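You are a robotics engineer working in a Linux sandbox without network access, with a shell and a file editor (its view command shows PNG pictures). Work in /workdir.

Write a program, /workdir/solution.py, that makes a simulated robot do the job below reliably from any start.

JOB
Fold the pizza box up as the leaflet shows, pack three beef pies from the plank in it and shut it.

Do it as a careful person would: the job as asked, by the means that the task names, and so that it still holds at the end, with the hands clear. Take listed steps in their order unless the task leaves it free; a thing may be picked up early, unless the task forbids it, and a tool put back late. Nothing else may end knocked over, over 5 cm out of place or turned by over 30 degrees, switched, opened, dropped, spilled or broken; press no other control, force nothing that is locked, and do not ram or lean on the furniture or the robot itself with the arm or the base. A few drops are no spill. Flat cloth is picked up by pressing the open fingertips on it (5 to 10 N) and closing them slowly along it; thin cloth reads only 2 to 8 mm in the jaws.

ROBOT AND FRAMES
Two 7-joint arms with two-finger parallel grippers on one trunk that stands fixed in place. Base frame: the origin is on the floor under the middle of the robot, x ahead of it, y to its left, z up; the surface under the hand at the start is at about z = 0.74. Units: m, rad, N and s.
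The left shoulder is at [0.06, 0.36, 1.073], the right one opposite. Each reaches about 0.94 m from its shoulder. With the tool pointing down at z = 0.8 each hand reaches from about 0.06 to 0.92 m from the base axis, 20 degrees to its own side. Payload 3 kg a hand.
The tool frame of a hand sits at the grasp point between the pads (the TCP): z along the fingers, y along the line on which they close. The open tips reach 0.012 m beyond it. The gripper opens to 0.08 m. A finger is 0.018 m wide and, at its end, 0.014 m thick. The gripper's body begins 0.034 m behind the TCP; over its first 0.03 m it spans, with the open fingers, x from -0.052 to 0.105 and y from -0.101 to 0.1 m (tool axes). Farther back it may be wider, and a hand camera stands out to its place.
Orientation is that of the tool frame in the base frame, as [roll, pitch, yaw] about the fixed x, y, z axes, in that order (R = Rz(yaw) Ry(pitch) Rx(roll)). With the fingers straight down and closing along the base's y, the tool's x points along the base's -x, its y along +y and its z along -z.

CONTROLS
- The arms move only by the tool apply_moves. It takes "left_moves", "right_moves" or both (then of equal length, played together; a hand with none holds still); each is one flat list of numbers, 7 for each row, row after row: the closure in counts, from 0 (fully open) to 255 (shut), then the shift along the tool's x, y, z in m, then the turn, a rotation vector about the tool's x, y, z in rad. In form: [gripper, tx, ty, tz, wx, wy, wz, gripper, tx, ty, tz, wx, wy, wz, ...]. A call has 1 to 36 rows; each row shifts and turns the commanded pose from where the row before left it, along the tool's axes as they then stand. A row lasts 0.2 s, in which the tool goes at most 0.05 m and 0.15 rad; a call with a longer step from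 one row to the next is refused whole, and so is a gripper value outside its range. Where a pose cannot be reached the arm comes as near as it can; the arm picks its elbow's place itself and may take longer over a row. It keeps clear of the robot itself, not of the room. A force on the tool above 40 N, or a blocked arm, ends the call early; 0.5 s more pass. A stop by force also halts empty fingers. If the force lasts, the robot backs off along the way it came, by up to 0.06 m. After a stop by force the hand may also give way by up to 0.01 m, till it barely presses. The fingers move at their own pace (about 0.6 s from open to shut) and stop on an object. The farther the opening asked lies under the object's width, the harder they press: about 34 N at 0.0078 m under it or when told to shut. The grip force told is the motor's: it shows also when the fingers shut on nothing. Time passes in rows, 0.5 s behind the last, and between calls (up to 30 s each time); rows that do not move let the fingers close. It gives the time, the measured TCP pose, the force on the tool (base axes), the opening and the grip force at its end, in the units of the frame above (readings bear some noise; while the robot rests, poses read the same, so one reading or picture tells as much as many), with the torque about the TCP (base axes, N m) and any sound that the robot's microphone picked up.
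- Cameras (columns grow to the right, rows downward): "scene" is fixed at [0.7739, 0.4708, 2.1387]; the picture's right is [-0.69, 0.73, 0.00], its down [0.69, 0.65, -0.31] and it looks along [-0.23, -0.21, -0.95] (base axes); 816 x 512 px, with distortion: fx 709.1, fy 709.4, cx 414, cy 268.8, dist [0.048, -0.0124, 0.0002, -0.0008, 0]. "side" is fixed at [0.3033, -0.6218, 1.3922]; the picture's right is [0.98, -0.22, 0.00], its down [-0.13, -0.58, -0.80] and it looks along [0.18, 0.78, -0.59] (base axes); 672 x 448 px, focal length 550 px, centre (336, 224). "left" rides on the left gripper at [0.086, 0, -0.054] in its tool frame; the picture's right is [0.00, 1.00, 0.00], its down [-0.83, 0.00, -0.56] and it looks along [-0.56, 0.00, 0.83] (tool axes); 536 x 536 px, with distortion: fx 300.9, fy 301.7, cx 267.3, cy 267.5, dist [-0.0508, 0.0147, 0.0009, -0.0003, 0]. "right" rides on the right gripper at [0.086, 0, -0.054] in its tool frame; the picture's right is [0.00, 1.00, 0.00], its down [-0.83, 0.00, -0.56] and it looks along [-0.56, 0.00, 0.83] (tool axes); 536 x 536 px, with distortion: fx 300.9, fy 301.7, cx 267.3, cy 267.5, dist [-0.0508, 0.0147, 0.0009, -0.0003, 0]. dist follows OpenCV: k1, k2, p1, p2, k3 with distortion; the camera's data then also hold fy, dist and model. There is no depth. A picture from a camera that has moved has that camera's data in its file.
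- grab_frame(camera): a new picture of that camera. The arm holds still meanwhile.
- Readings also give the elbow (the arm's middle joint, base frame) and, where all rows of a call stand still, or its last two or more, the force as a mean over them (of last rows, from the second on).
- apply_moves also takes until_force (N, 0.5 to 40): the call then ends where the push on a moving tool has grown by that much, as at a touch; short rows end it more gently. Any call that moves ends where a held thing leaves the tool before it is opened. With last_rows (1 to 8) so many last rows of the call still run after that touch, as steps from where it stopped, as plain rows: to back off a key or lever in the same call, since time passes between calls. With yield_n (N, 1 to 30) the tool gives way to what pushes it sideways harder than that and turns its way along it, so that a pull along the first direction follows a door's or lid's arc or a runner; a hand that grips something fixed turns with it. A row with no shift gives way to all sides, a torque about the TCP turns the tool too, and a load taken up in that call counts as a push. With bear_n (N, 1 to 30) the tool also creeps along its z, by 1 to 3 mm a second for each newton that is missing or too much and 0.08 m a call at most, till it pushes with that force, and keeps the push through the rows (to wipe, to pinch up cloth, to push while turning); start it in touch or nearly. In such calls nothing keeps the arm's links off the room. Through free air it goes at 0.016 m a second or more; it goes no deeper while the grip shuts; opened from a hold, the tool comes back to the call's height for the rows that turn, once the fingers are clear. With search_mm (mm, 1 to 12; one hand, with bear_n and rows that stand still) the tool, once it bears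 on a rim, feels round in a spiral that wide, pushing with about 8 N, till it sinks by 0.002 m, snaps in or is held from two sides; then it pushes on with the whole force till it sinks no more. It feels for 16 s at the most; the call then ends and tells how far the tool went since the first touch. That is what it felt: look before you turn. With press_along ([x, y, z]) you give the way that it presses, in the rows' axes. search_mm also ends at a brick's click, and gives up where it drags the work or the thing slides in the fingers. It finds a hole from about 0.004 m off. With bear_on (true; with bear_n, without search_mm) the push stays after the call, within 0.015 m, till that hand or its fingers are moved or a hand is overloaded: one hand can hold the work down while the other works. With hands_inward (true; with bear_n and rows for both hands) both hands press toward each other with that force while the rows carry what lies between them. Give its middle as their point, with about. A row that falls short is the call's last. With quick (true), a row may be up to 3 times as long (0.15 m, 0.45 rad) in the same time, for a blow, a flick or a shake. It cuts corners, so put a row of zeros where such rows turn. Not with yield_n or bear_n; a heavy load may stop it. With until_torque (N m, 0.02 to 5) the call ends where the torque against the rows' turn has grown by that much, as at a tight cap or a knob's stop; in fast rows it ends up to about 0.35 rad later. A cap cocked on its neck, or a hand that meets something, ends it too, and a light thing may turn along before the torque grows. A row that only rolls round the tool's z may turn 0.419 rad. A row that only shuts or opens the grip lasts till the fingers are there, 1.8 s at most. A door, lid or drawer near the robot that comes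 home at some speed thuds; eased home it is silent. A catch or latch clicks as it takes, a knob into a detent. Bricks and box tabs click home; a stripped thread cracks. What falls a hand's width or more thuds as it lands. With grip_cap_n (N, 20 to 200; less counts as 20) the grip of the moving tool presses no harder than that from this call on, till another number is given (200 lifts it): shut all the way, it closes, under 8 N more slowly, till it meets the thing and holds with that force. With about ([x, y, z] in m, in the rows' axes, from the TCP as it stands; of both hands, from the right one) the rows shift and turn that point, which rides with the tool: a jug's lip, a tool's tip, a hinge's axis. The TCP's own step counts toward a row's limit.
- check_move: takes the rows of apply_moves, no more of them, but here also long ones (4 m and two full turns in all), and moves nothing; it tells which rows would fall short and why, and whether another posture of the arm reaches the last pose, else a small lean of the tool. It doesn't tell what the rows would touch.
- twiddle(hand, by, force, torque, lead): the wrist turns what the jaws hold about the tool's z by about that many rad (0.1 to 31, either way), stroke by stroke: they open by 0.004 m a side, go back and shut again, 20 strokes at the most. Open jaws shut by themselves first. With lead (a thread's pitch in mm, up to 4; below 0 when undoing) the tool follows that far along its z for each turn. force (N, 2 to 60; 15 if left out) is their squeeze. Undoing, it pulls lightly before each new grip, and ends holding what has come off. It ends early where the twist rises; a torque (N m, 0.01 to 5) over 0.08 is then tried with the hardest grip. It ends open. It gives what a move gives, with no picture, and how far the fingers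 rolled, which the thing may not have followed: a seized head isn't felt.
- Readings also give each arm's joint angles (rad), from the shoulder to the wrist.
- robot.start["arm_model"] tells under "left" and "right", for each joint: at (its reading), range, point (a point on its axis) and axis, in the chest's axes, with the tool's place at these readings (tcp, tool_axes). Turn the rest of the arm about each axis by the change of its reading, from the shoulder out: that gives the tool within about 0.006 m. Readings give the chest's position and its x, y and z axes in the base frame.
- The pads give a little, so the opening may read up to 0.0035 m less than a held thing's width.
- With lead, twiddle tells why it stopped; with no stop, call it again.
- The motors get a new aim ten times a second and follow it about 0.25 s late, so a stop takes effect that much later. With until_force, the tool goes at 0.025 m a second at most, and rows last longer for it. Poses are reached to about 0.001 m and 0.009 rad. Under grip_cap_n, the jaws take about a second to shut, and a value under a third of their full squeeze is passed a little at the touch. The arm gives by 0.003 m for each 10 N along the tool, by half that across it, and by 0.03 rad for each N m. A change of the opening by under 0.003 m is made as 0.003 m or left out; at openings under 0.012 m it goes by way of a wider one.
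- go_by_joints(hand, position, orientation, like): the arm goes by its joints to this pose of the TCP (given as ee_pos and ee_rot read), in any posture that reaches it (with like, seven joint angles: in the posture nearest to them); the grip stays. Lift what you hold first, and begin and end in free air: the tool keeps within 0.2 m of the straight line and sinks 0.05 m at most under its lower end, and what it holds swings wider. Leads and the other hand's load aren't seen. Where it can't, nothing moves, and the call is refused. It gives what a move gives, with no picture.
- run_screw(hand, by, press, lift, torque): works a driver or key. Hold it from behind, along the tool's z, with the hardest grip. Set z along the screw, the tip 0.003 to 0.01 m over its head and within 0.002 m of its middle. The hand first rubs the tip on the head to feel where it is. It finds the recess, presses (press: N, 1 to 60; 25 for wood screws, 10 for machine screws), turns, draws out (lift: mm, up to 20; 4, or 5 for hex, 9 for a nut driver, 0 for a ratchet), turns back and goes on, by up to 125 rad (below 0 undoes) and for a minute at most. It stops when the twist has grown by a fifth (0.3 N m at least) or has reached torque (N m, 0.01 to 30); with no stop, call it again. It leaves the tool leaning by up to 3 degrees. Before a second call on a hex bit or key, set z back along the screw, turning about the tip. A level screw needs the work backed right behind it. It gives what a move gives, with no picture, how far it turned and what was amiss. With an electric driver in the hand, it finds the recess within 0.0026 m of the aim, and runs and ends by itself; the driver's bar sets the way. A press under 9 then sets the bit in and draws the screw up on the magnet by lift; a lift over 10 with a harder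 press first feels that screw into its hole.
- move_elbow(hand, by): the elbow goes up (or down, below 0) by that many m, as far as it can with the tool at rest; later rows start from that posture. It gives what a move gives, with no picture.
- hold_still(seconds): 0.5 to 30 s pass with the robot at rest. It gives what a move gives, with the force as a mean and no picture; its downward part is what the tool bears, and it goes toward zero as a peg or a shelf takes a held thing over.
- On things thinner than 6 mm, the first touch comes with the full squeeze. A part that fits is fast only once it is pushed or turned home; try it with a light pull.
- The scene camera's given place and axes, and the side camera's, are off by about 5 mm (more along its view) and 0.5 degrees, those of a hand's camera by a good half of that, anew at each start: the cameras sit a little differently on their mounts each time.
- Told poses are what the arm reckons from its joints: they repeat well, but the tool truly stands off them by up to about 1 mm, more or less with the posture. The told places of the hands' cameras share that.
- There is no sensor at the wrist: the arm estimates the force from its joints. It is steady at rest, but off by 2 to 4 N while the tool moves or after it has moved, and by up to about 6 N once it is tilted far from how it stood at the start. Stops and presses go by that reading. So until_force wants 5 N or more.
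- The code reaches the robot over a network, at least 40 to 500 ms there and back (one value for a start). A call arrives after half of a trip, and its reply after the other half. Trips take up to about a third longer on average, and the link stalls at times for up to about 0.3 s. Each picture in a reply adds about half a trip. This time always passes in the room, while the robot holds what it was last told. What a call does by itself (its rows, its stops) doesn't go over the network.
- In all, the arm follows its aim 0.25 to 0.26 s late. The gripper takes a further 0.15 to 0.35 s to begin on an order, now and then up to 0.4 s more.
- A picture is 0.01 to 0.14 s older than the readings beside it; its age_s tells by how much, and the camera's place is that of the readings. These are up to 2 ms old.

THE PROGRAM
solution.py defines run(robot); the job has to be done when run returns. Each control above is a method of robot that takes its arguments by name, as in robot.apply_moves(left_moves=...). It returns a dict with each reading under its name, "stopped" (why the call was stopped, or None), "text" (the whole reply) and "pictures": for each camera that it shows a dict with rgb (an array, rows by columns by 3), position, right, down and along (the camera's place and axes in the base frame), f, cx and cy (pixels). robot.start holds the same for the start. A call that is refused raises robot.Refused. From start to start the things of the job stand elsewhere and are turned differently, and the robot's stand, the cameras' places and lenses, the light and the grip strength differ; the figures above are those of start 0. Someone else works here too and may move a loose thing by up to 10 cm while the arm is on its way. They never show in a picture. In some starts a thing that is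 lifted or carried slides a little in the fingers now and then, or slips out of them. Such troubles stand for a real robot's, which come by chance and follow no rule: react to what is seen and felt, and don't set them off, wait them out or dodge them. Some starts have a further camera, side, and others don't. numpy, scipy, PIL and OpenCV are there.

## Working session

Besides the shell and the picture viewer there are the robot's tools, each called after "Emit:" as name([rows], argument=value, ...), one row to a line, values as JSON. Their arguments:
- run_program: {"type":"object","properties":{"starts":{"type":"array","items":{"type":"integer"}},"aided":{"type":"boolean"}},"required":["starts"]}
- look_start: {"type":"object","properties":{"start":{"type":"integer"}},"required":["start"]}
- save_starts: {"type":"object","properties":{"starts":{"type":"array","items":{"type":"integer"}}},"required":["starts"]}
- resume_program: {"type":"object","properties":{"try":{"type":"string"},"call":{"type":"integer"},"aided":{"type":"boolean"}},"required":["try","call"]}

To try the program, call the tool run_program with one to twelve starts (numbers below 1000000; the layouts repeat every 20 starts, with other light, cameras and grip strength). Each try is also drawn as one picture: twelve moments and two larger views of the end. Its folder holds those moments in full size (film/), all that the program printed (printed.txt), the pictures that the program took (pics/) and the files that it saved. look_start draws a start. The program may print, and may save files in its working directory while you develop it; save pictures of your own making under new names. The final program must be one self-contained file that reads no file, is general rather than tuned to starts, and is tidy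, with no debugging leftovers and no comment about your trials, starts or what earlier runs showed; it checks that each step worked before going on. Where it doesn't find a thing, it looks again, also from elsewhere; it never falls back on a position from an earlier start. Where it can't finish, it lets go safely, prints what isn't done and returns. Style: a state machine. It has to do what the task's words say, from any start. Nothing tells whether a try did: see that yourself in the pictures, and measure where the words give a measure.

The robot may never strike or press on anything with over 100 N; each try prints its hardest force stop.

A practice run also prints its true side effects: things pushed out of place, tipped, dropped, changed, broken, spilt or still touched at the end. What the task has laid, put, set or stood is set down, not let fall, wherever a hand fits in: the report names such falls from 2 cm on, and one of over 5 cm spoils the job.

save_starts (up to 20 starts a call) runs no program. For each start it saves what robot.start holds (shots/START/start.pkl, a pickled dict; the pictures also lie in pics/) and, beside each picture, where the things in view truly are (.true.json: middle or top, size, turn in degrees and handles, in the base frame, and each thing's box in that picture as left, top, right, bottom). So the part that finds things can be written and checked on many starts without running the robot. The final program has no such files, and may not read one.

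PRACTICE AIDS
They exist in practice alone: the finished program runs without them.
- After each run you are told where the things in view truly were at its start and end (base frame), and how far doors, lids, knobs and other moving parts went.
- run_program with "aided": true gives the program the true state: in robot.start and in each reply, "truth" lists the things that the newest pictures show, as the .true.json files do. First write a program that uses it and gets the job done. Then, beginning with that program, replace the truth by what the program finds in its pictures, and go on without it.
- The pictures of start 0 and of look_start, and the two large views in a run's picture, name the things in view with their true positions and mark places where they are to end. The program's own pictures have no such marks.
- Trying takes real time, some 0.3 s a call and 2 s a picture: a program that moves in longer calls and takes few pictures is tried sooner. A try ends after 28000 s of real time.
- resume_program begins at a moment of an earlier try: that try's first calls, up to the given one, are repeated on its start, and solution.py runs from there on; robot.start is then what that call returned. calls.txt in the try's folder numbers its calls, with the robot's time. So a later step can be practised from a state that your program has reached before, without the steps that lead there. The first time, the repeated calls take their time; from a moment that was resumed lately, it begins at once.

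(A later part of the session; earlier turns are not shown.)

View /workdir/runs/028_start13/film.png

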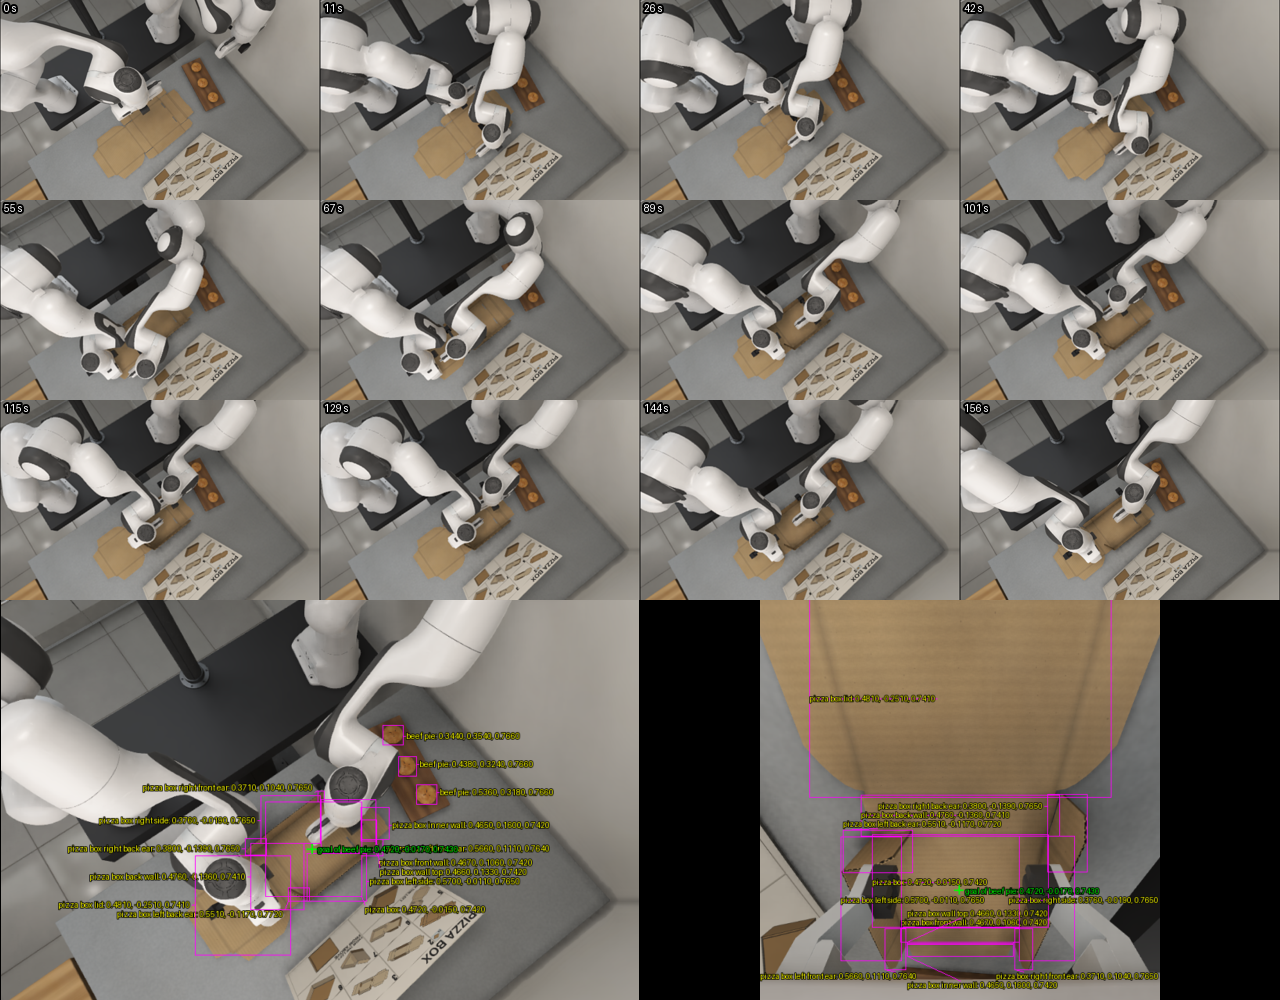

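```bash
cd /workdir; ls; ls dev; cat dev/lib1.py; cat dev/lib2.py; cat dev/lib3.py; cat dev/run.py; cat dev/last.sh
```

```text
dev
pics
runs
shots
solution.py
start0
summ.py
cam.py
e1.py
e10.py
e11.py
e12.py
e13.py
e14.py
e15.py
e16.py
e17.py
e2.py
e3.py
e4.py
e5.py
e6.py
e7.py
e8.py
e9.py
geo.py
last.sh
lib0.py
lib1.py
lib2.py
lib3.py
mont.py
run.py
import numpy as np, cv2, time
from scipy.spatial.transform import Rotation as Rot
np.set_printoptions(precision=1, suppress=True, linewidth=200)
def V(*a): return np.array(a, float)
def rotv(v): return Rot.from_rotvec(np.asarray(v,float)).as_matrix()
rad=np.radians
def sin(a): return np.sin(rad(a))
def cos(a): return np.cos(rad(a))
def Rz(a): return rotv([0,0,rad(a)])
DOWN=np.diag([-1.,1,-1]); Z=V(0,0,1)
_LOG=open('log.txt','w')
def log(*a): print(*a,file=_LOG,flush=True)
SHORT={'left side':'far','right side':'near','left front ear':'fFe','right front ear':'nFe','left back ear':'fBe','right back ear':'nBe','front wall':'front','wall top':'top','inner wall':'inner','back wall':'back','lid':'lid','left lid wing':'fW','right lid wing':'nW','lid flap':'flap'}
def ori(yaw,lean=(0,0)):
    return rotv(rad(V(-lean[1],lean[0],0)))@Rz(yaw)@DOWN
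class Bot:
    "poses in mm; way points (p,R,w) are in the box frame"
    def __init__(s, robot):
        s.r=robot; s.last=robot.start; s.p={};s.R={};s.w={}; s.c=V(0,0,740); s.B=np.eye(3); s.known={}
        for h in('left','right'):
            s.sync(h); s.w[h]=min(80,s.last[h+'_grip_width']*1000)
    def meas(s,h): return np.array(s.last[h+'_ee_pos'])*1000, Rot.from_euler('xyz',s.last[h+'_ee_rot']).as_matrix()
    def sync(s,h): s.p[h],s.R[h]=s.meas(h)
    def at(s,h,off=(0,0,0)):
        p,R=s.meas(h); return s.B.T@(p+R@V(*off)-s.c)
    def aim(s,h): return s.B.T@(s.p[h]-s.c), s.B.T@s.R[h]
    def width(s,h): return s.last[h+'_grip_width']*1000
    def F(s,h): return s.B.T@np.array(s.last[h+'_contact_force'])
    def move(s,left=None,right=None,step=40,turn=7.5,**kw):
        ways={h:w for h,w in(('left',left),('right',right)) if w is not None}
        for h in ways:
            if isinstance(ways[h],tuple): ways[h]=[ways[h]]
            p,R,g=s.p[h],s.R[h],s.w[h]; full=[]
            for w in ways[h]:
                p=p if w[0] is None else s.c+s.B@np.asarray(w[0],float)
                R=R if len(w)<2 or w[1] is None else s.B@w[1]
                g=g if len(w)<3 or w[2] is None else w[2]
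                full.append((p,R,g))
            ways[h]=full
        m=max(len(w) for w in ways.values()); ns=[1]*m
        for h,w in ways.items():
            while len(w)<m: w.append(w[-1])
            p,R=s.p[h],s.R[h]
            for i,(p1,R1,_) in enumerate(w):
                ns[i]=max(ns[i],int(np.ceil(np.linalg.norm(p1-p)/step-1e-6)),int(np.ceil(np.degrees(Rot.from_matrix(R.T@R1).magnitude())/turn-1e-6)))
                p,R=p1,R1
        rows={}
        for h,way in ways.items():
            p,R=s.p[h],s.R[h]; out=[]
            for (p1,R1,w),n in zip(way,ns):
                rv=Rot.from_matrix(R.T@R1).as_rotvec(); p0,R0=p,R
                for i in range(1,n+1):
                    pn=p0+(p1-p0)*i/n; Rn=R0@rotv(rv*i/n)
                    out.append(([np.clip(round(255*(1-w/80)),0,255),*(R.T@(pn-p)/1000),*(rv/n)],pn,Rn,w)); p,R=pn,Rn
            rows[h]=out
        N=sum(ns)
        for a in range(0,N,36):
            s.last=s.r.apply_moves(**{h+'_moves':[float(x) for r in rows[h][a:a+36] for x in r[0]] for h in rows},**kw)
            for h in rows: _,s.p[h],s.R[h],s.w[h]=rows[h][min(a+36,N)-1]
            ex=s.extra()
            if s.last['stopped'] or any('out of reach' in l for l in ex):
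                if 'as much as was asked' not in (s.last['stopped'] or ''): log('  STOP',(s.last['stopped'] or '')[:90],*ex)
                for h in rows: s.sync(h)
                return False
            if ex: log('  NOTE',*ex)
        return True
    def extra(s): return [l for l in s.last['text'].split('\n') if l.strip() and not l.startswith(('left_','right_','time','chest','stop','hardest')) and 'joints allow' not in l]
    def go(s,h,way,**kw): return s.move(**{h:way},**kw)
    def free(s,left=None,right=None,**kw):
        ok=s.move(left=left,right=right,**kw)
        for h,w in(('left',left),('right',right)):
            if w is None: continue
            p,R=s.meas(h); e=np.linalg.norm(p-s.p[h]); er=Rot.from_matrix(R.T@s.R[h]).magnitude()
            if e>1.5 or er>0.015: s.sync(h)
        return ok
    def fly(s,h,way,**kw): return s.free(**{h:way},**kw)
    def T(s): return {t['name'].replace('pizza box ',''):t for t in s.last.get('truth',[])}
    def angles(s,T=None): return ' '.join('%s=%.1f'%(n,(T or s.T())[k]['now']) for k,n in SHORT.items() if k in (T or s.T()) and abs((T or s.T())[k]['now'])>1.5)
    def brief(s,h,tag=''):
        p,R=s.meas(h); t=s.T().get('pizza box',{})
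        log(tag,h[0],'t=%.0f'%s.last['time'],'p',s.at(h),'e',s.B.T@(p-s.p[h]),'F',s.F(h).round(0),'w%.1f'%s.width(h),'|',s.angles(),'tilt %s'%t['tilt'] if t.get('tilt') else '')
    def look(s,*cams):
        T={}
        for c in cams:
            s.last['truth']=s.r.grab_frame(camera=c).get('truth',[]); T.update(s.T())
        return T
    def locate(s,*cams):
        T=s.look(*cams) if cams else s.T()
        for c in('side','scene','left','right'):
            if 'pizza box' in T: break
            T.update(s.look(c))
        t=T['pizza box']; th=t['yaw']+180
        A=[(0,0)];P=[t['centre'][:2]]
        ref={'left side':(91.5,0),'right side':(-91.5,0),'back wall':(0,-96.5),'front wall':(0,96.5)}
        if abs(T.get('back wall',{}).get('now',9))<1:
            ref['lid']=(0,-144.8)
            if abs(T.get('lid',{}).get('now',9))<1: ref.update({'left lid wing':(87.1,-236.3),'right lid wing':(-87.1,-236.3),'lid flap':(0,-328)})
        for k,q in ref.items():
            if k in T: A.append(q);P.append(T[k]['pivot'][:2])
        A=np.array(A,float);P=np.array(P)*1000
        if len(A)>3:
            a=A-A.mean(0);p=P-P.mean(0); th=np.degrees(np.arctan2((a[:,0]*p[:,1]-a[:,1]*p[:,0]).sum(),(a*p).sum()))
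        s.B=Rz(th); s.c=V(*(P.mean(0)-s.B[:2,:2]@A.mean(0)),740)
        s.known.update({SHORT[k]:t['now'] for k,t in T.items() if k in SHORT})
        log('box',s.c[:2],'%.1f'%th,s.angles(T)); return T
    def hold(s,h,u,v,R,w=60,n=26):
        zc=3+max((R@V(x,y,12))[2]*-1 for x in(-9,9) for y in(-w/2-14,w/2+14))
        s.fly(h,[(V(u,v,100),R,w),(V(u,v,zc+6),),(V(u,v,zc+1),)])
        s.go(h,[(V(u,v,zc-4),)],step=2.5)
        s.go(h,[(None,)]*4,bear_n=n,bear_on=True); s.brief(h,'hold')
    def unhold(s,h,z=100):
        s.sync(h); p=s.at(h); s.go(h,(p+V(0,0,18),),step=9); s.sync(h)
        p[2]=z; s.fly(h,(p,))
SIG={13: [0.6044, -0.0706, 1.8054], 33: [0.5794, 0.0671, 2.1531], 53: [0.7158, -0.114, 1.7536], 73: [0.2197, 0.0845, 1.7937], 93: [0.8134, 0.0898, 2.122], 113: [0.7814, -0.0096, 1.7463]}
def variant(robot):
    p=np.array(robot.start['pictures']['scene']['position'])
    return int(np.argmin([np.linalg.norm(p-q) for q in SIG.values()]))

def pinch_lift(b,h,H,o,L,yaw,tilt=30,press=6.5,gap=4,under=4):
    o=V(*o,0); H=V(*H,0); s=np.sign((ori(yaw).T@o)[1])
    R=lambda f: ori(yaw,-f*o[:2])
    d=80-gap-L                                   # inner pad to hinge
    def pose(f,w,x):
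        back=V(0,-s*(w/2+14),12)
        return H+o*(x-14)+Z*(3-press)-R(f)@back,R(f)
    p0=pose(0,80,-d)[0]
    b.fly(h,[(V(*p0[:2],90),R(0),80),(p0+Z*(press+8),),(p0+Z*(press+2),)])
    b.go(h,[(p0,),(None,)],step=3)
    tip=lambda k:b.at(h,(0,k*s*b.width(h)/2,12))
    zi,zo=tip(-1)[2],tip(1)[2]; f0=float(np.degrees((0.9-(zo-zi+3))/94))
    log('  pressed zi %.1f zo %.1f fix %.1f'%(zi,zo,f0),b.F(h))
    b.go(h,[pose(f0,80,-d)]); w=80-gap
    b.go(h,[(*pose(f0,w,-d),w-under-3)]+[(None,)]*6,grip_cap_n=20)
    w0=b.width(h); log('  pinched w %.1f zi %.1f zo %.1f'%(w0,tip(-1)[2],tip(1)[2]),b.F(h),b.last[h+'_gripper_force'])
    d1=w0-L
    def chord(f):
        return d1*cos(f)+np.sqrt(L*L-(d1*sin(f))**2)
    fs=[f for f in np.cumsum([1.5,2,2.5]+[3]*12) if f<tilt-1]+[tilt]
    b.go(h,[(*pose(f0+f,chord(f),-d),min(w-under-3,chord(f)-under)) for f in fs]+[(None,)]*2); b.brief(h,'  rolled')
    b.go(h,[(None,None,80),(None,),pose(f0+tilt,80,-d),(None,),(None,)],grip_cap_n=200)
    p,_=b.aim(h); b.fly(h,[(p+Z*12,),(V(*p[:2],95),R(0))]); b.brief(h,'  lifted')

def push(b,h,H,o,L,yaw,a0,force=18,wait=0):
    o=V(*o,0); H=V(*H,1.5); R=ori(yaw); off=V(0,40*np.sign((R.T@o)[1]),12); r=L-11
    P=lambda x,z: H+o*x+Z*(z-1.5)-R@off
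    def C(a,pen=2.0):
        s,c=sin(a),cos(a)
        if a<90: return L*c+1.5*s-pen, max(4.5,1.5+L*s-1.5*c-np.interp(a,[20,60],[9,11]))
        return r*c+(1.5-pen)*s, 1.5+r*s-(1.5-pen)*c
    x,z=C(a0)
    b.fly(h,[(P(L+6,75),R,80),(P(L+6,z+8),),(P(L+4,z),)])
    A=list(np.arange(a0,169,7))+[169]
    b.go(h,[(P(*C(a)),) for a in A if a<95]); b.brief(h,'  mid')
    b.go(h,[(P(*C(a)),) for a in A if a>=95]); b.brief(h,'  over')
    b.go(h,[(None,)]*(4+wait),bear_n=force); b.brief(h,'  pressed')
    b.sync(h)
    b.fly(h,[(P(*C(a,-2)),) for a in np.arange(160,70,-15)]+[(P(20,42),),(P(20,75),)]); b.brief(h,'  rest')

def ear(b,h,su,sv,yaw_end,z=16,w=56):
    E=V(su*91.5,sv*93.2,0); e1=V(0,sv,0); e2=V(-su,0,0); sense=np.cross(e1,e2)[2]
    def pose(e,psi,r=37,back=0):
        K=r*V(cos(e),sin(e))+(1.5+back)*V(sin(e),-cos(e))
        q=K-9*V(-sin(psi),cos(psi))-w/2*V(cos(psi),sin(psi))
        return E+e1*q[0]+e2*q[1]+Z*(z+12),ori(yaw_end+sense*(psi-90))
    p,R=pose(0,0,back=9)
    b.fly(h,[(V(*p[:2],85),R,w),(p,)])
    way=[pose(e,np.interp(e,[0,45,90,135],[0,38,60,90])) for e in range(0,136,9)]
    end=E-22*e1+2*e2+Z*(z+12)
    b.go(h,way+[(end,)]); b.brief(h,'  swept')
    b.go(h,[(None,None,0)]+[(None,)]*4,grip_cap_n=20); b.brief(h,'  pinched')
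    b.go(h,[(None,None,80),(None,),(None,),(None,)],grip_cap_n=200)
    p=end+e1*42; b.fly(h,[(p,),(V(*p[:2],85),)],step=20); b.brief(h,'  rest')
FAR,NEAR='left','right'
SIDE={FAR:1,NEAR:-1}
def flap_point(L,a,pen=1.0,low=11):
    "where a finger's lower edge pushes a flap that stands at a degrees: (out from the hinge, height)"
    s,c=sin(a),cos(a); r=L-low
    if a<90: return L*c+1.5*s-pen, max(2.0,1.5+L*s-1.5*c-np.interp(a,[20,60],[8,low]))
    return r*c+(1.5-pen)*s, 1.5+r*s-(1.5-pen)*c
def squeeze(b,hu,L,v,P=26,top=40,gap=0.8,w=40,lean=6):
    R={h:ori(0,(-lean*SIDE[h],0)) for h in SIDE}; bias={h:V(0,0,0) for h in SIDE}
    off={h:V(9*SIDE[h],0,12) for h in SIDE}
    T=lambda h,x,z: V(SIDE[h]*(hu+x),v,z)-R[h]@off[h]
    both=lambda f,**kw: b.move(**{h:[(T(h,x,z)-bias[h],R[h],w) for x,z in f(h)] for h in SIDE},**kw)
    def show(tag):
        log(tag,'t=%.0f'%b.last['time'],*['%s x%.1f z%.1f F%s'%(h[0],SIDE[h]*b.at(h,off[h])[0]-hu-L,b.at(h,off[h])[2],b.F(h).round(0)) for h in SIDE],b.angles(),b.T().get('pizza box',{}).get('centre'))
    b.free(**{h:[(T(h,L+8,100)+V(0,SIDE[h]*60,0),R[h],w),(T(h,L+8,70),),(T(h,L+5,6),),(T(h,L+5,3),)] for h in SIDE})
    both(lambda h:[(L+5,2.5),(L+5,2.5)])
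    for h in SIDE: bias[h]=b.at(h)-T(h,L+5,2.5)
    both(lambda h:[(L+4,gap),(L+4,gap)]); show('down'); f0=(b.F(FAR)-b.F(NEAR))[0]/2
    both(lambda h:[(L+1,gap),(L-1,gap),(L-3,gap+0.2-0.5*SIDE[h]),(L-4,gap+1.5-SIDE[h]),(L-5,gap+3-SIDE[h])]); show('lifted')
    e={h:b.at(h)-T(h,L-5,gap+3-SIDE[h]) for h in SIDE}; f=(b.F(FAR)-b.F(NEAR))[0]/2-f0
    def path(h,steps):
        out=[]
        for a,k in steps:
            g=k*P/12; dx=SIDE[h]*e[h][0]; L1=L-5+dx
            out.append(((L1-g*dx)*cos(a),gap+(L1-g*dx)*sin(a)-g*e[h][2]))
        return out
    both(lambda h:path(h,((5,.75),(7,.9),(10,1),(10,1),(13,1),(13,1)))); show('13')
    both(lambda h:path(h,((17,1),(21,.95),(21,.95)))); show('21')
    both(lambda h:path(h,((26,.85),(33,.75),(top,.65)))); show('top')
    both(lambda h:[(L*cos(top),L*sin(top)),(L*cos(25)+3,L*sin(25)),(L+8,12),(L+8,12)]); show('rest')
def overbend(b,h,hu,L,v,a0,ab,a1,wait=7,w=40):
    "h pushes its flap over; the other hand backs the opposite flap, which stands at ab"
    o=NEAR if h==FAR else FAR; R=ori(0)
    T=lambda h,x,z,R=R: V(SIDE[h]*(hu+x),v,z)-R@V(9*SIDE[h],0,12)
    if ab<45: Rb=R; xb,zb=L*cos(ab)+1.5*sin(ab),2.5
    else: Rb=ori(0,(12*SIDE[o],0)); xb,zb=1.5,8
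    x,z=flap_point(L,a0)
    b.free(**{h:[(T(h,L+8,max(z+6,b.at(h)[2]-12)),R,w),(T(h,x+6,z),)],o:[(T(o,L+8,max(14,b.at(o)[2]-12),Rb),Rb,w),(T(o,xb+5,zb,Rb),)]})
    A=list(np.arange(a0,a1,8))+[a1]
    b.move(**{h:[(T(h,x+2,z),)]+[(T(h,*flap_point(L,a,np.interp(a,[a0,a0+14,90],[1,4,4]))),) for a in A],o:[(T(o,xb,zb,Rb),)]})
    b.last=b.r.hold_still(seconds=wait); b.brief(h,'  over')
    b.fly(h,[(T(h,*flap_point(L,a,-3)),) for a in np.arange(a1,50,-15)]+[(T(h,L+8,L-12),)]); b.brief(h,'  rest')
def pair(b,hu,L,v,keys,a1,P=25):
    squeeze(b,hu,L,v,P); b.locate('side')
    overbend(b,FAR,hu,L,v,b.known[keys[0]],b.known[keys[1]],a1); b.locate('side')
    overbend(b,NEAR,hu,L,v,b.known[keys[1]],b.known[keys[0]],a1)
    b.free(**{h:[(V(SIDE[h]*(hu+L+15),v,50),ori(0)),(V(SIDE[h]*(hu+L+15),v,110),)] for h in SIDE}); b.locate('side')
def press(b,h,u,v,R,w=60,deep=8,z0=3):
    zc=z0+max((R@V(x,y,12))[2]*-1 for x in(-9,9) for y in(-w/2-14,w/2+14))
    b.fly(h,[(V(u,v,110),R,w),(V(u,v,zc+6),),(V(u,v,zc+1),)])
    b.go(h,[(V(u,v,zc-deep),)],step=2.5); b.brief(h,'press')
def unpress(b,h,z=110):
    p,_=b.aim(h); b.fly(h,[(p+Z*6,),(p+Z*14,),(V(*p[:2],z),)])
def sweep(b,h,su,sv,top=145,wait=4,z=18):
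    R=ori(0,(6*su,0)); E=V(su*93,sv*93.2,z)-R@V(0,0,12)
    def P(e,pen=0):
        d=V(-su*sin(e),sv*cos(e),0); n=V(su*cos(e),sv*sin(e),0)
        r=np.interp(e,[0,20,45,70,90,115,150],[58,62,63,60,56,55,54])
        return E+r*d+n*(1.5+9*abs(n[0])+16*abs(n[1])-pen)
    p=P(0,-16)
    b.fly(h,[(V(*p[:2],90),R,0),(p,)])
    for part in np.array_split(np.linspace(0,top,15),3):
        b.go(h,[(P(e),) for e in part]); b.brief(h,'  e %.0f'%part[-1])
    b.last=b.r.hold_still(seconds=wait)
    p=P(70); b.fly(h,[(P(e),) for e in np.linspace(top,70,6)]+[(V(*p[:2],90),)]); b.brief(h,'  rest')
def edge_lift(b,h,R,H,L,sv,top=55,d=6,gap=0.8,w=20):
    off=V(9*np.sign((R.T@V(0,-sv,0))[0]),0,12); T=lambda x,z: V(0,sv*(H+x),z)-R@off
    b.fly(h,[(T(L+6,80),R,w),(T(L+5,6),),(T(L+5,3),)]); b.go(h,[(T(L+5,2.5),)]*2); bias=b.at(h)-T(L+5,2.5)
    go=lambda way: b.go(h,[(T(x,z)-bias,) for x,z in way])
    go([(L+4,gap)]*2); b.brief(h,'  down')
    go([(L+1,gap),(L-1,gap),(L-3,gap),(L-d+1,gap+0.5),(L-d,gap+2.5)]); b.brief(h,'  preload')
    go([((L-d)*cos(a),gap+(L-d)*sin(a)) for a in np.linspace(7,top,9)]); b.brief(h,'  top')
    go([(L*cos(top),L*sin(top)),(L*cos(top-15)+3,L*sin(top-15)),(L+8,15),(L+8,15)]); b.brief(h,'  rest')
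    return T
def sides(b):
    b.free(right=(V(-100,-200,160),ori(0)),left=(V(100,200,160),ori(0),40))
    pair(b,91.5,47.5,0,('far','near'),134)
def ears(b):
    b.fly('right',[(V(-150,-200,130),ori(45)),(V(0,-300,110),ori(90))])
    press(b,'right',0,-300,ori(90),w=80,deep=9)
    for s in(1,-1):
        log('EAR back',s); sweep(b,'left',s,-1)
    b.fly('left',(V(0,130,110),ori(0))); unpress(b,'right'); b.locate('side')
    press(b,'right',0,-160,ori(90),w=80,deep=9)
    for s in(1,-1):
        log('EAR front',s); sweep(b,'left',s,1)
    b.fly('left',(V(0,200,110),ori(-90))); unpress(b,'right'); b.locate('left','side')
def raise_front(b,r=86):
    b.fly('right',(V(0,-100,110),ori(0)))
    press(b,'right',0,-72,ori(0,(8,0)),w=20,deep=9)
    T=edge_lift(b,'left',ori(-90,(0,-4)),147,49,1,top=50,d=5.5); b.locate('left','side')
    P=lambda a: T(96.5+r*cos(a)-147,max(2,1.5+r*sin(a)-13))
    b.fly('left',(T(52,2.5),))
    for part in np.array_split(np.arange(10,101,6),4):
        b.go('left',[(P(a),) for a in part]); b.brief('left','  raise %.0f'%part[-1])
    b.last=b.r.hold_still(seconds=3); b.brief('left','  held')
    b.fly('left',[(P(a),) for a in np.arange(90,40,-12)]+[(V(0,190,120),)]); b.brief('left','  rest')
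    unpress(b,'right'); b.free(right=(V(0,-170,110),ori(90)),left=(V(0,215,130),ori(0),42)); b.locate('left','side')
def roll_over(b,w=42):
    press(b,'right',0,-170,ori(90))
    A=lambda v,z,w=w: (V(0,v+14+w/2,z+12),ori(0),w)
    b.fly('left',[A(165,100),A(160,62)])
    for part in([(140,66),(120,72),(105,73)],[(90,72),(75,68),(62,62)],[(53,56),(48,50),(48,44)],[(48,38),(48,32),(48,26)],[(49,20),(50,15)]):
        b.go('left',[A(*q) for q in part],step=8); b.brief('left','  roll %s'%(part[-1],))
    for g in(32,22,14,8,4):
        b.go('left',[(V(0,max(93.2,101-g/2) if g<20 else 103-g/2,27),None,g),(None,),(None,)]); b.brief('left','  close %d'%g)
    b.go('left',[(None,None,40),(None,),(None,)]); b.brief('left','  open')
    b.fly('left',(V(0,93,120),)); unpress(b,'right'); b.locate('left','side')
def run(robot):
    b=Bot(robot); b.locate('side'); ears(b); raise_front(b,86); roll_over(b)
#!/bin/bash
# prints the logs of the newest batch of runs
n=$(ls /workdir/runs | sort -V | tail -1 | cut -d_ -f1); date
for d in $(ls -d /workdir/runs/${n}_* | sort -V); do echo "== $d"; cut -c1-${1:-250} $d/log.txt | tail -${2:-200}; tail -4 $d/printed.txt | cut -c1-200; done
```

View /workdir/start0/pics/000_scene.png

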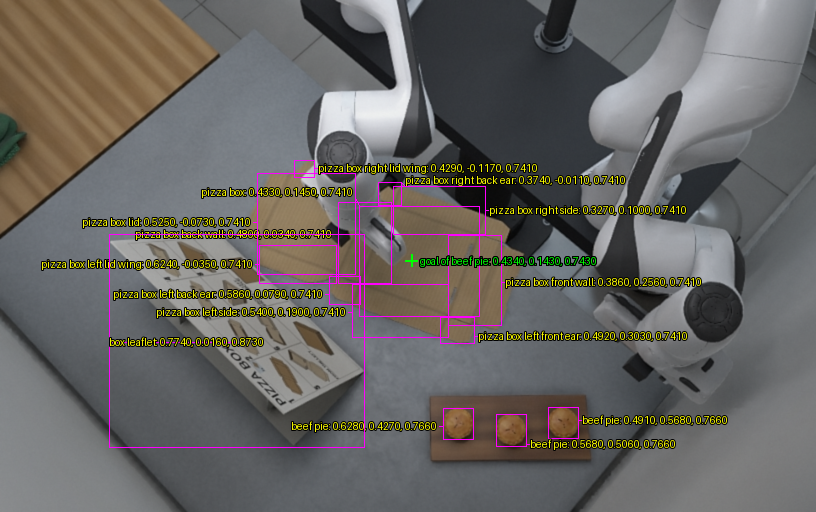

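View /workdir/pics/leaf2.png

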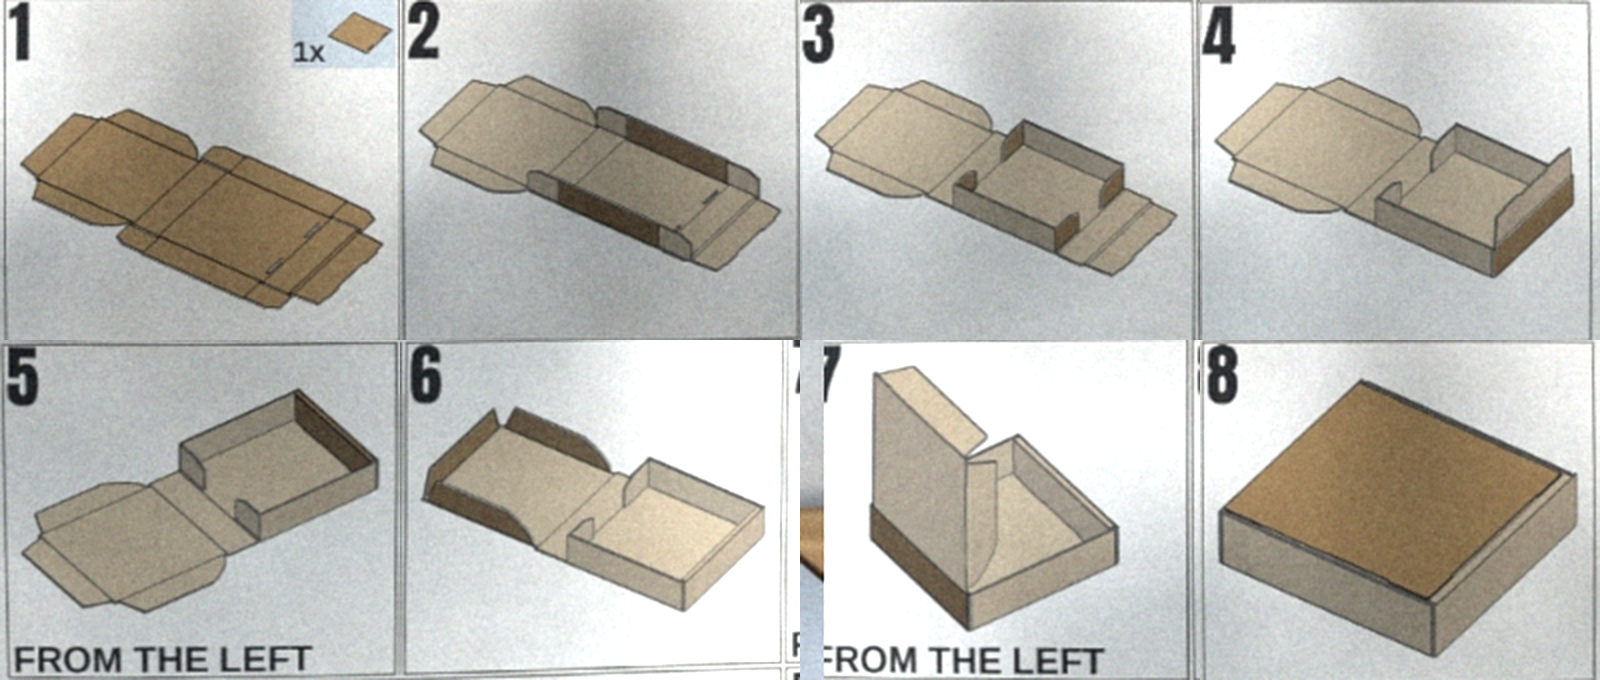

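```bash
cd /workdir; ls runs | tail -8; cat runs/027_start13/log.txt | cut -c1-220 | head -60; cat runs/027_start13/calls.txt | head -30 | cut -c1-150
```

```text
024_start53
025_start13
025_start33
026_start13
026_start33
027_start13
027_start33
028_start13
variant 0
box [462.3 -12.4] 3.0 
down t=6 l x3.9 z1.4 F[-1. -2. -1.] r x4.2 z0.8 F[-0.  1.  1.]  [0.462, -0.012, 0.741]
lifted t=8 l x0.0 z3.9 F[ 9. -1. -1.] r x-0.6 z3.1 F[-12.   1.  -0.]  [0.463, -0.012, 0.743]
13 t=10 l x-1.1 z11.0 F[20. -2.  0.] r x-1.4 z10.3 F[-23.  -0.  -0.] far=11.5 near=10.7 [0.463, -0.012, 0.742]
21 t=11 l x-2.5 z16.3 F[18. -2. -1.] r x-2.8 z15.0 F[-22.   0.  -0.] far=18.4 near=16.7 [0.463, -0.012, 0.741]
top t=12 l x-9.6 z30.4 F[13.  1.  5.] r x-9.8 z29.2 F[-17.  -1.   4.] far=36.5 near=34.5 [0.463, -0.012, 0.741]
rest t=14 l x8.7 z12.5 F[-1. -2.  0.] r x7.9 z11.6 F[ 1. -0.  1.] far=13.2 near=12.2 [0.465, -0.013, 0.741]
box [465.4 -12.6] 2.7 far=13.2 near=12.2
  over l t=26 p [74.9 -0.3 39.7] e [ 1.5 -0.3  1.7] F [ 1. -1.  2.] w40.1 | far=134.2 near=11.9 
  rest l t=28 p [155.7  -0.   47.3] e [-0.3 -0.  -0.2] F [-3. -1. -1.] w40.1 | far=78.8 near=12.1 
box [466.4 -13.2] 2.6 far=78.8 near=12.1
  over r t=42 p [-75.3   0.5  38.8] e [-1.9  0.5  0.8] F [-6.  1.  3.] w40.1 | far=81.7 near=135.5 nBe=-1.6 tilt 2
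  rest r t=44 p [-155.7   -0.3   47.4] e [ 0.3 -0.3 -0.1] F [ 0. -0. -1.] w40.1 | far=79.2 near=79.5 
box [464.6 -14.4] 2.7 far=78.8 near=79.5
press l t=51 p [ -0.  170.6  14.8] e [-0.   0.6  7.8] F [-5.  1. 21.] w60.2 | far=78.8 
EAR back 1
  STOP stopped in row 10 (left hand): the force on the tool passed its limit at 40 N (the reading
  swept r t=60 p [  61.9 -123.7   30.4] e [ 1.3 -2.1  0.1] F [0. 1. 1.] w0.0 | far=78.8 fBe=18.2 
  rest r t=62 p [  72.4 -130.9   90.1] e [0. 0. 0.] F [1. 1. 0.] w0.0 | far=78.8 fBe=18.6 
EAR back -1
  swept r t=72 p [-58.3 -72.3  27.4] e [-0.2 -0.2 -0.5] F [ 0. -1. -0.] w0.0 | far=78.8 near=79.2 fBe=18.6 
  rest r t=75 p [ -71.5 -128.8   89.5] e [-0.7 -0.2 -0.5] F [-1.  0. -1.] w0.0 | far=78.8 fBe=18.6 
box [420.1  22.5] -0.4 fBe=18.6
press r t=83 p [  -0.5 -169.8   14.9] e [-0.5  0.2  7.9] F [-6. -4. 24.] w60.0 | fBe=18.6 
EAR front 1
  STOP stopped in row 8 (right hand): the force on the tool passed its limit at 40 N (the reading
  swept l t=91 p [ 76.5 132.4  29. ] e [0.6 0.1 0. ] F [-2. -3. -1.] w0.0 | far=83.9 fFe=18.8 fBe=18.4 
  rest l t=93 p [ 70.7 129.2  90.7] e [-0.1  0.6  0.7] F [-3. -2. -2.] w0.0 | far=78.8 fFe=16.3 fBe=15.9 
EAR front -1
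  swept l t=106 p [-57.7  72.7  27.4] e [ 0.4  0.6 -0.5] F [-1. -3. -2.] w0.0 | far=78.8 fFe=16.3 fBe=15.9 
  rest l t=108 p [-71.1 129.3  89. ] e [-0.2  0.6 -1. ] F [-4. -3. -1.] w0.0 | far=78.8 fFe=16.3 fBe=15.9 
box [381.  -23.8] 6.1 far=78.8 fFe=16.3 fBe=15.9
press r t=119 p [  0.5 -71.5  15.9] e [0.5 0.5 8.8] F [-9. -4. 24.] w19.7 | far=78.8 near=78.9 fFe=16.3 fBe=15.9 
  down l t=123 p [ -0.  207.6  12.9] e [ 0.5  0.1 -0.6] F [-1. -3. -1.] w19.9 | far=78.8 near=78.9 fFe=16.2 fBe=15.9 
  preload l t=124 p [  0.  204.1  14.1] e [ 0.5  6.2 -1.9] F [-1. 12. -1.] w20.2 | far=78.8 near=78.9 fFe=16.2 fBe=15.9 
  top l t=127 p [  0.1 187.6  48.2] e [0.6 5.1 1.4] F [-2. 13. 11.] w20.2 | far=78.8 near=78.9 fFe=16.2 fBe=15.9 top=12.4 inner=38.3 
  rest l t=128 p [  0.  211.8  27.4] e [ 0.5  0.3 -0.3] F [-2. -1.  0.] w19.9 | far=78.8 near=78.9 fFe=16.2 fBe=15.9 inner=15.1 
box [383.2 -24.8] 6.3 far=78.8 near=78.9 fFe=16.2 fBe=15.9 inner=15.1
  raise 28 l t=130 p [  0.7 182.9  41.7] e [0.7 2.3 0.2] F [-0.  4.  2.] w19.9 | far=78.8 near=78.9 fFe=16.2 fBe=15.9 top=14.5 inner=41.1 
  raise 52 l t=132 p [ -0.3 163.3  66.9] e [-0.3  5.7 -2. ] F [ 1. 12. -2.] w19.9 | far=74.1 near=78.9 fFe=17.8 fBe=15.9 front=2.4 top=11.4 inner=66.1 back=3.7 tilt 4
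  STOP stopped in row 4 (right hand): the force on the tool passed its limit at 44 N (the reading
  raise 76 l t=133 p [ -0.2 152.   74.7] e [0. 0. 0.] F [-1. -2. -0.] w19.9 | far=73.4 near=74.5 fFe=16.1 fBe=15.9 top=2.2 inner=34.1 
  raise 100 l t=134 p [-0.6 90.4 85.7] e [-0.6  0.6 -0.1] F [-1. -1. -1.] w19.9 | far=73.4 near=74.5 fFe=16.1 fBe=15.9 top=2.2 inner=32.7 
  held l t=138 p [-0.7 90.5 85.7] e [-0.7  0.8 -0.1] F [-1. -1. -1.] w19.9 | far=73.4 near=74.5 fFe=16.1 fBe=15.9 top=2.2 inner=32.7 
  rest l t=140 p [ -0.5 190.9 120. ] e [-0.5  0.9  0. ] F [-1. -2. -1.] w19.9 | far=73.4 near=74.5 fFe=16.1 fBe=15.9 top=2.2 inner=32.7 
box [386.8 -48.4] 7.0 fFe=16.1 fBe=15.9 top=2.2 inner=32.7
press r t=148 p [   0.6 -170.    14.9] e [0.6 0.  7.9] F [-7. -1. 27.] w59.5 | fFe=16.1 fBe=15.9 top=2.2 inner=32.7 
  roll (105, 73) l t=151 p [ -1.  140.3  84.6] e [-1.   0.3 -0.4] F [-2. -3. -1.] w42.0 | fFe=16.1 fBe=15.9 top=2.2 inner=32.7 
  roll (62, 62) l t=153 p [-1.4 98.  73.8] e [-1.4  1.  -0.2] F [-2. -0.  0.] w42.0 | fFe=16.1 fBe=15.9 top=2.2 inner=32.7 
  roll (48, 44) l t=154 p [-1.6 83.1 56. ] e [-1.6  0.1  0. ] F [-3. -2. -2.] w42.0 | fFe=16.1 fBe=15.9 top=2.2 inner=32.7 
  roll (48, 26) l t=156 p [-1.2 84.  38. ] e [-1.2  1.   0. ] F [-1. -3. -1.] w42.0 | fFe=16.1 fBe=15.9 top=2.2 inner=32.7 
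  roll (50, 15) l t=156 p [-1.2 85.2 26.8] e [-1.2  0.2 -0.2] F [-1. -2.  0.] w42.0 | fFe=16.1 fBe=15.9 top=2.2 inner=32.7 
  close 32 l t=158 p [-1.6 86.7 27.3] e [-1.6 -0.3  0.3] F [-1. -2.  0.] w31.9 | fFe=16.1 fBe=15.9 top=2.2 inner=32.7 
  close 22 l t=159 p [-1.3 92.2 27.3] e [-1.3  0.2  0.3] F [-2. -2. -0.] w22.1 | fFe=16.1 fBe=15.9 top=2.2 inner=32.7 
  close 14 l t=160 p [-1.3 94.1 27.1] e [-1.3  0.1  0.1] F [-1. -2. -1.] w13.9 | fFe=16.1 fBe=15.9 top=2.2 inner=32.7 
  close 8 l t=161 p [-1.3 97.5 27.3] e [-1.3  0.5  0.3] F [-1. -2. -1.] w7.9 | fFe=16.1 fBe=15.9 top=2.2 inner=32.7 
  close 4 l t=163 p [-0.9 99.2 26.9] e [-0.9  0.2 -0.1] F [-2. -2. -1.] w4.1 | fFe=16.1 fBe=15.9 top=2.2 inner=32.7 
  open l t=164 p [-1.2 99.4 27. ] e [-1.2  0.4  0. ] F [-2. -2. -1.] w40.1 | fFe=16.1 fBe=15.9 top=2.2 inner=32.7 
box [386.9 -48.6] 7.2 near=74.5 fFe=16.1 fBe=15.9 top=2.2 inner=32.7
1 0.1 s grab_frame
2 2.2 s apply_moves
3 4.6 s apply_moves
4 5.6 s apply_moves
5 6.5 s apply_moves
6 8.1 s apply_moves
7 9.8 s apply_moves
8 11.0 s apply_moves
9 12.2 s apply_moves
10 13.5 s apply_moves
11 13.6 s grab_frame
12 14.6 s apply_moves
13 18.7 s apply_moves
14 26.3 s hold_still
15 28.2 s apply_moves
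16 28.3 s grab_frame
17 29.8 s apply_moves
18 34.0 s apply_moves
19 41.5 s hold_still
20 43.5 s apply_moves
21 44.9 s apply_moves
22 44.9 s grab_frame
23 46.9 s apply_moves
24 49.4 s apply_moves
25 50.8 s apply_moves
26 52.9 s apply_moves
27 55.4 s apply_moves
28 60.0 s hold_still
29 62.5 s apply_moves
30 64.6 s apply_moves
```

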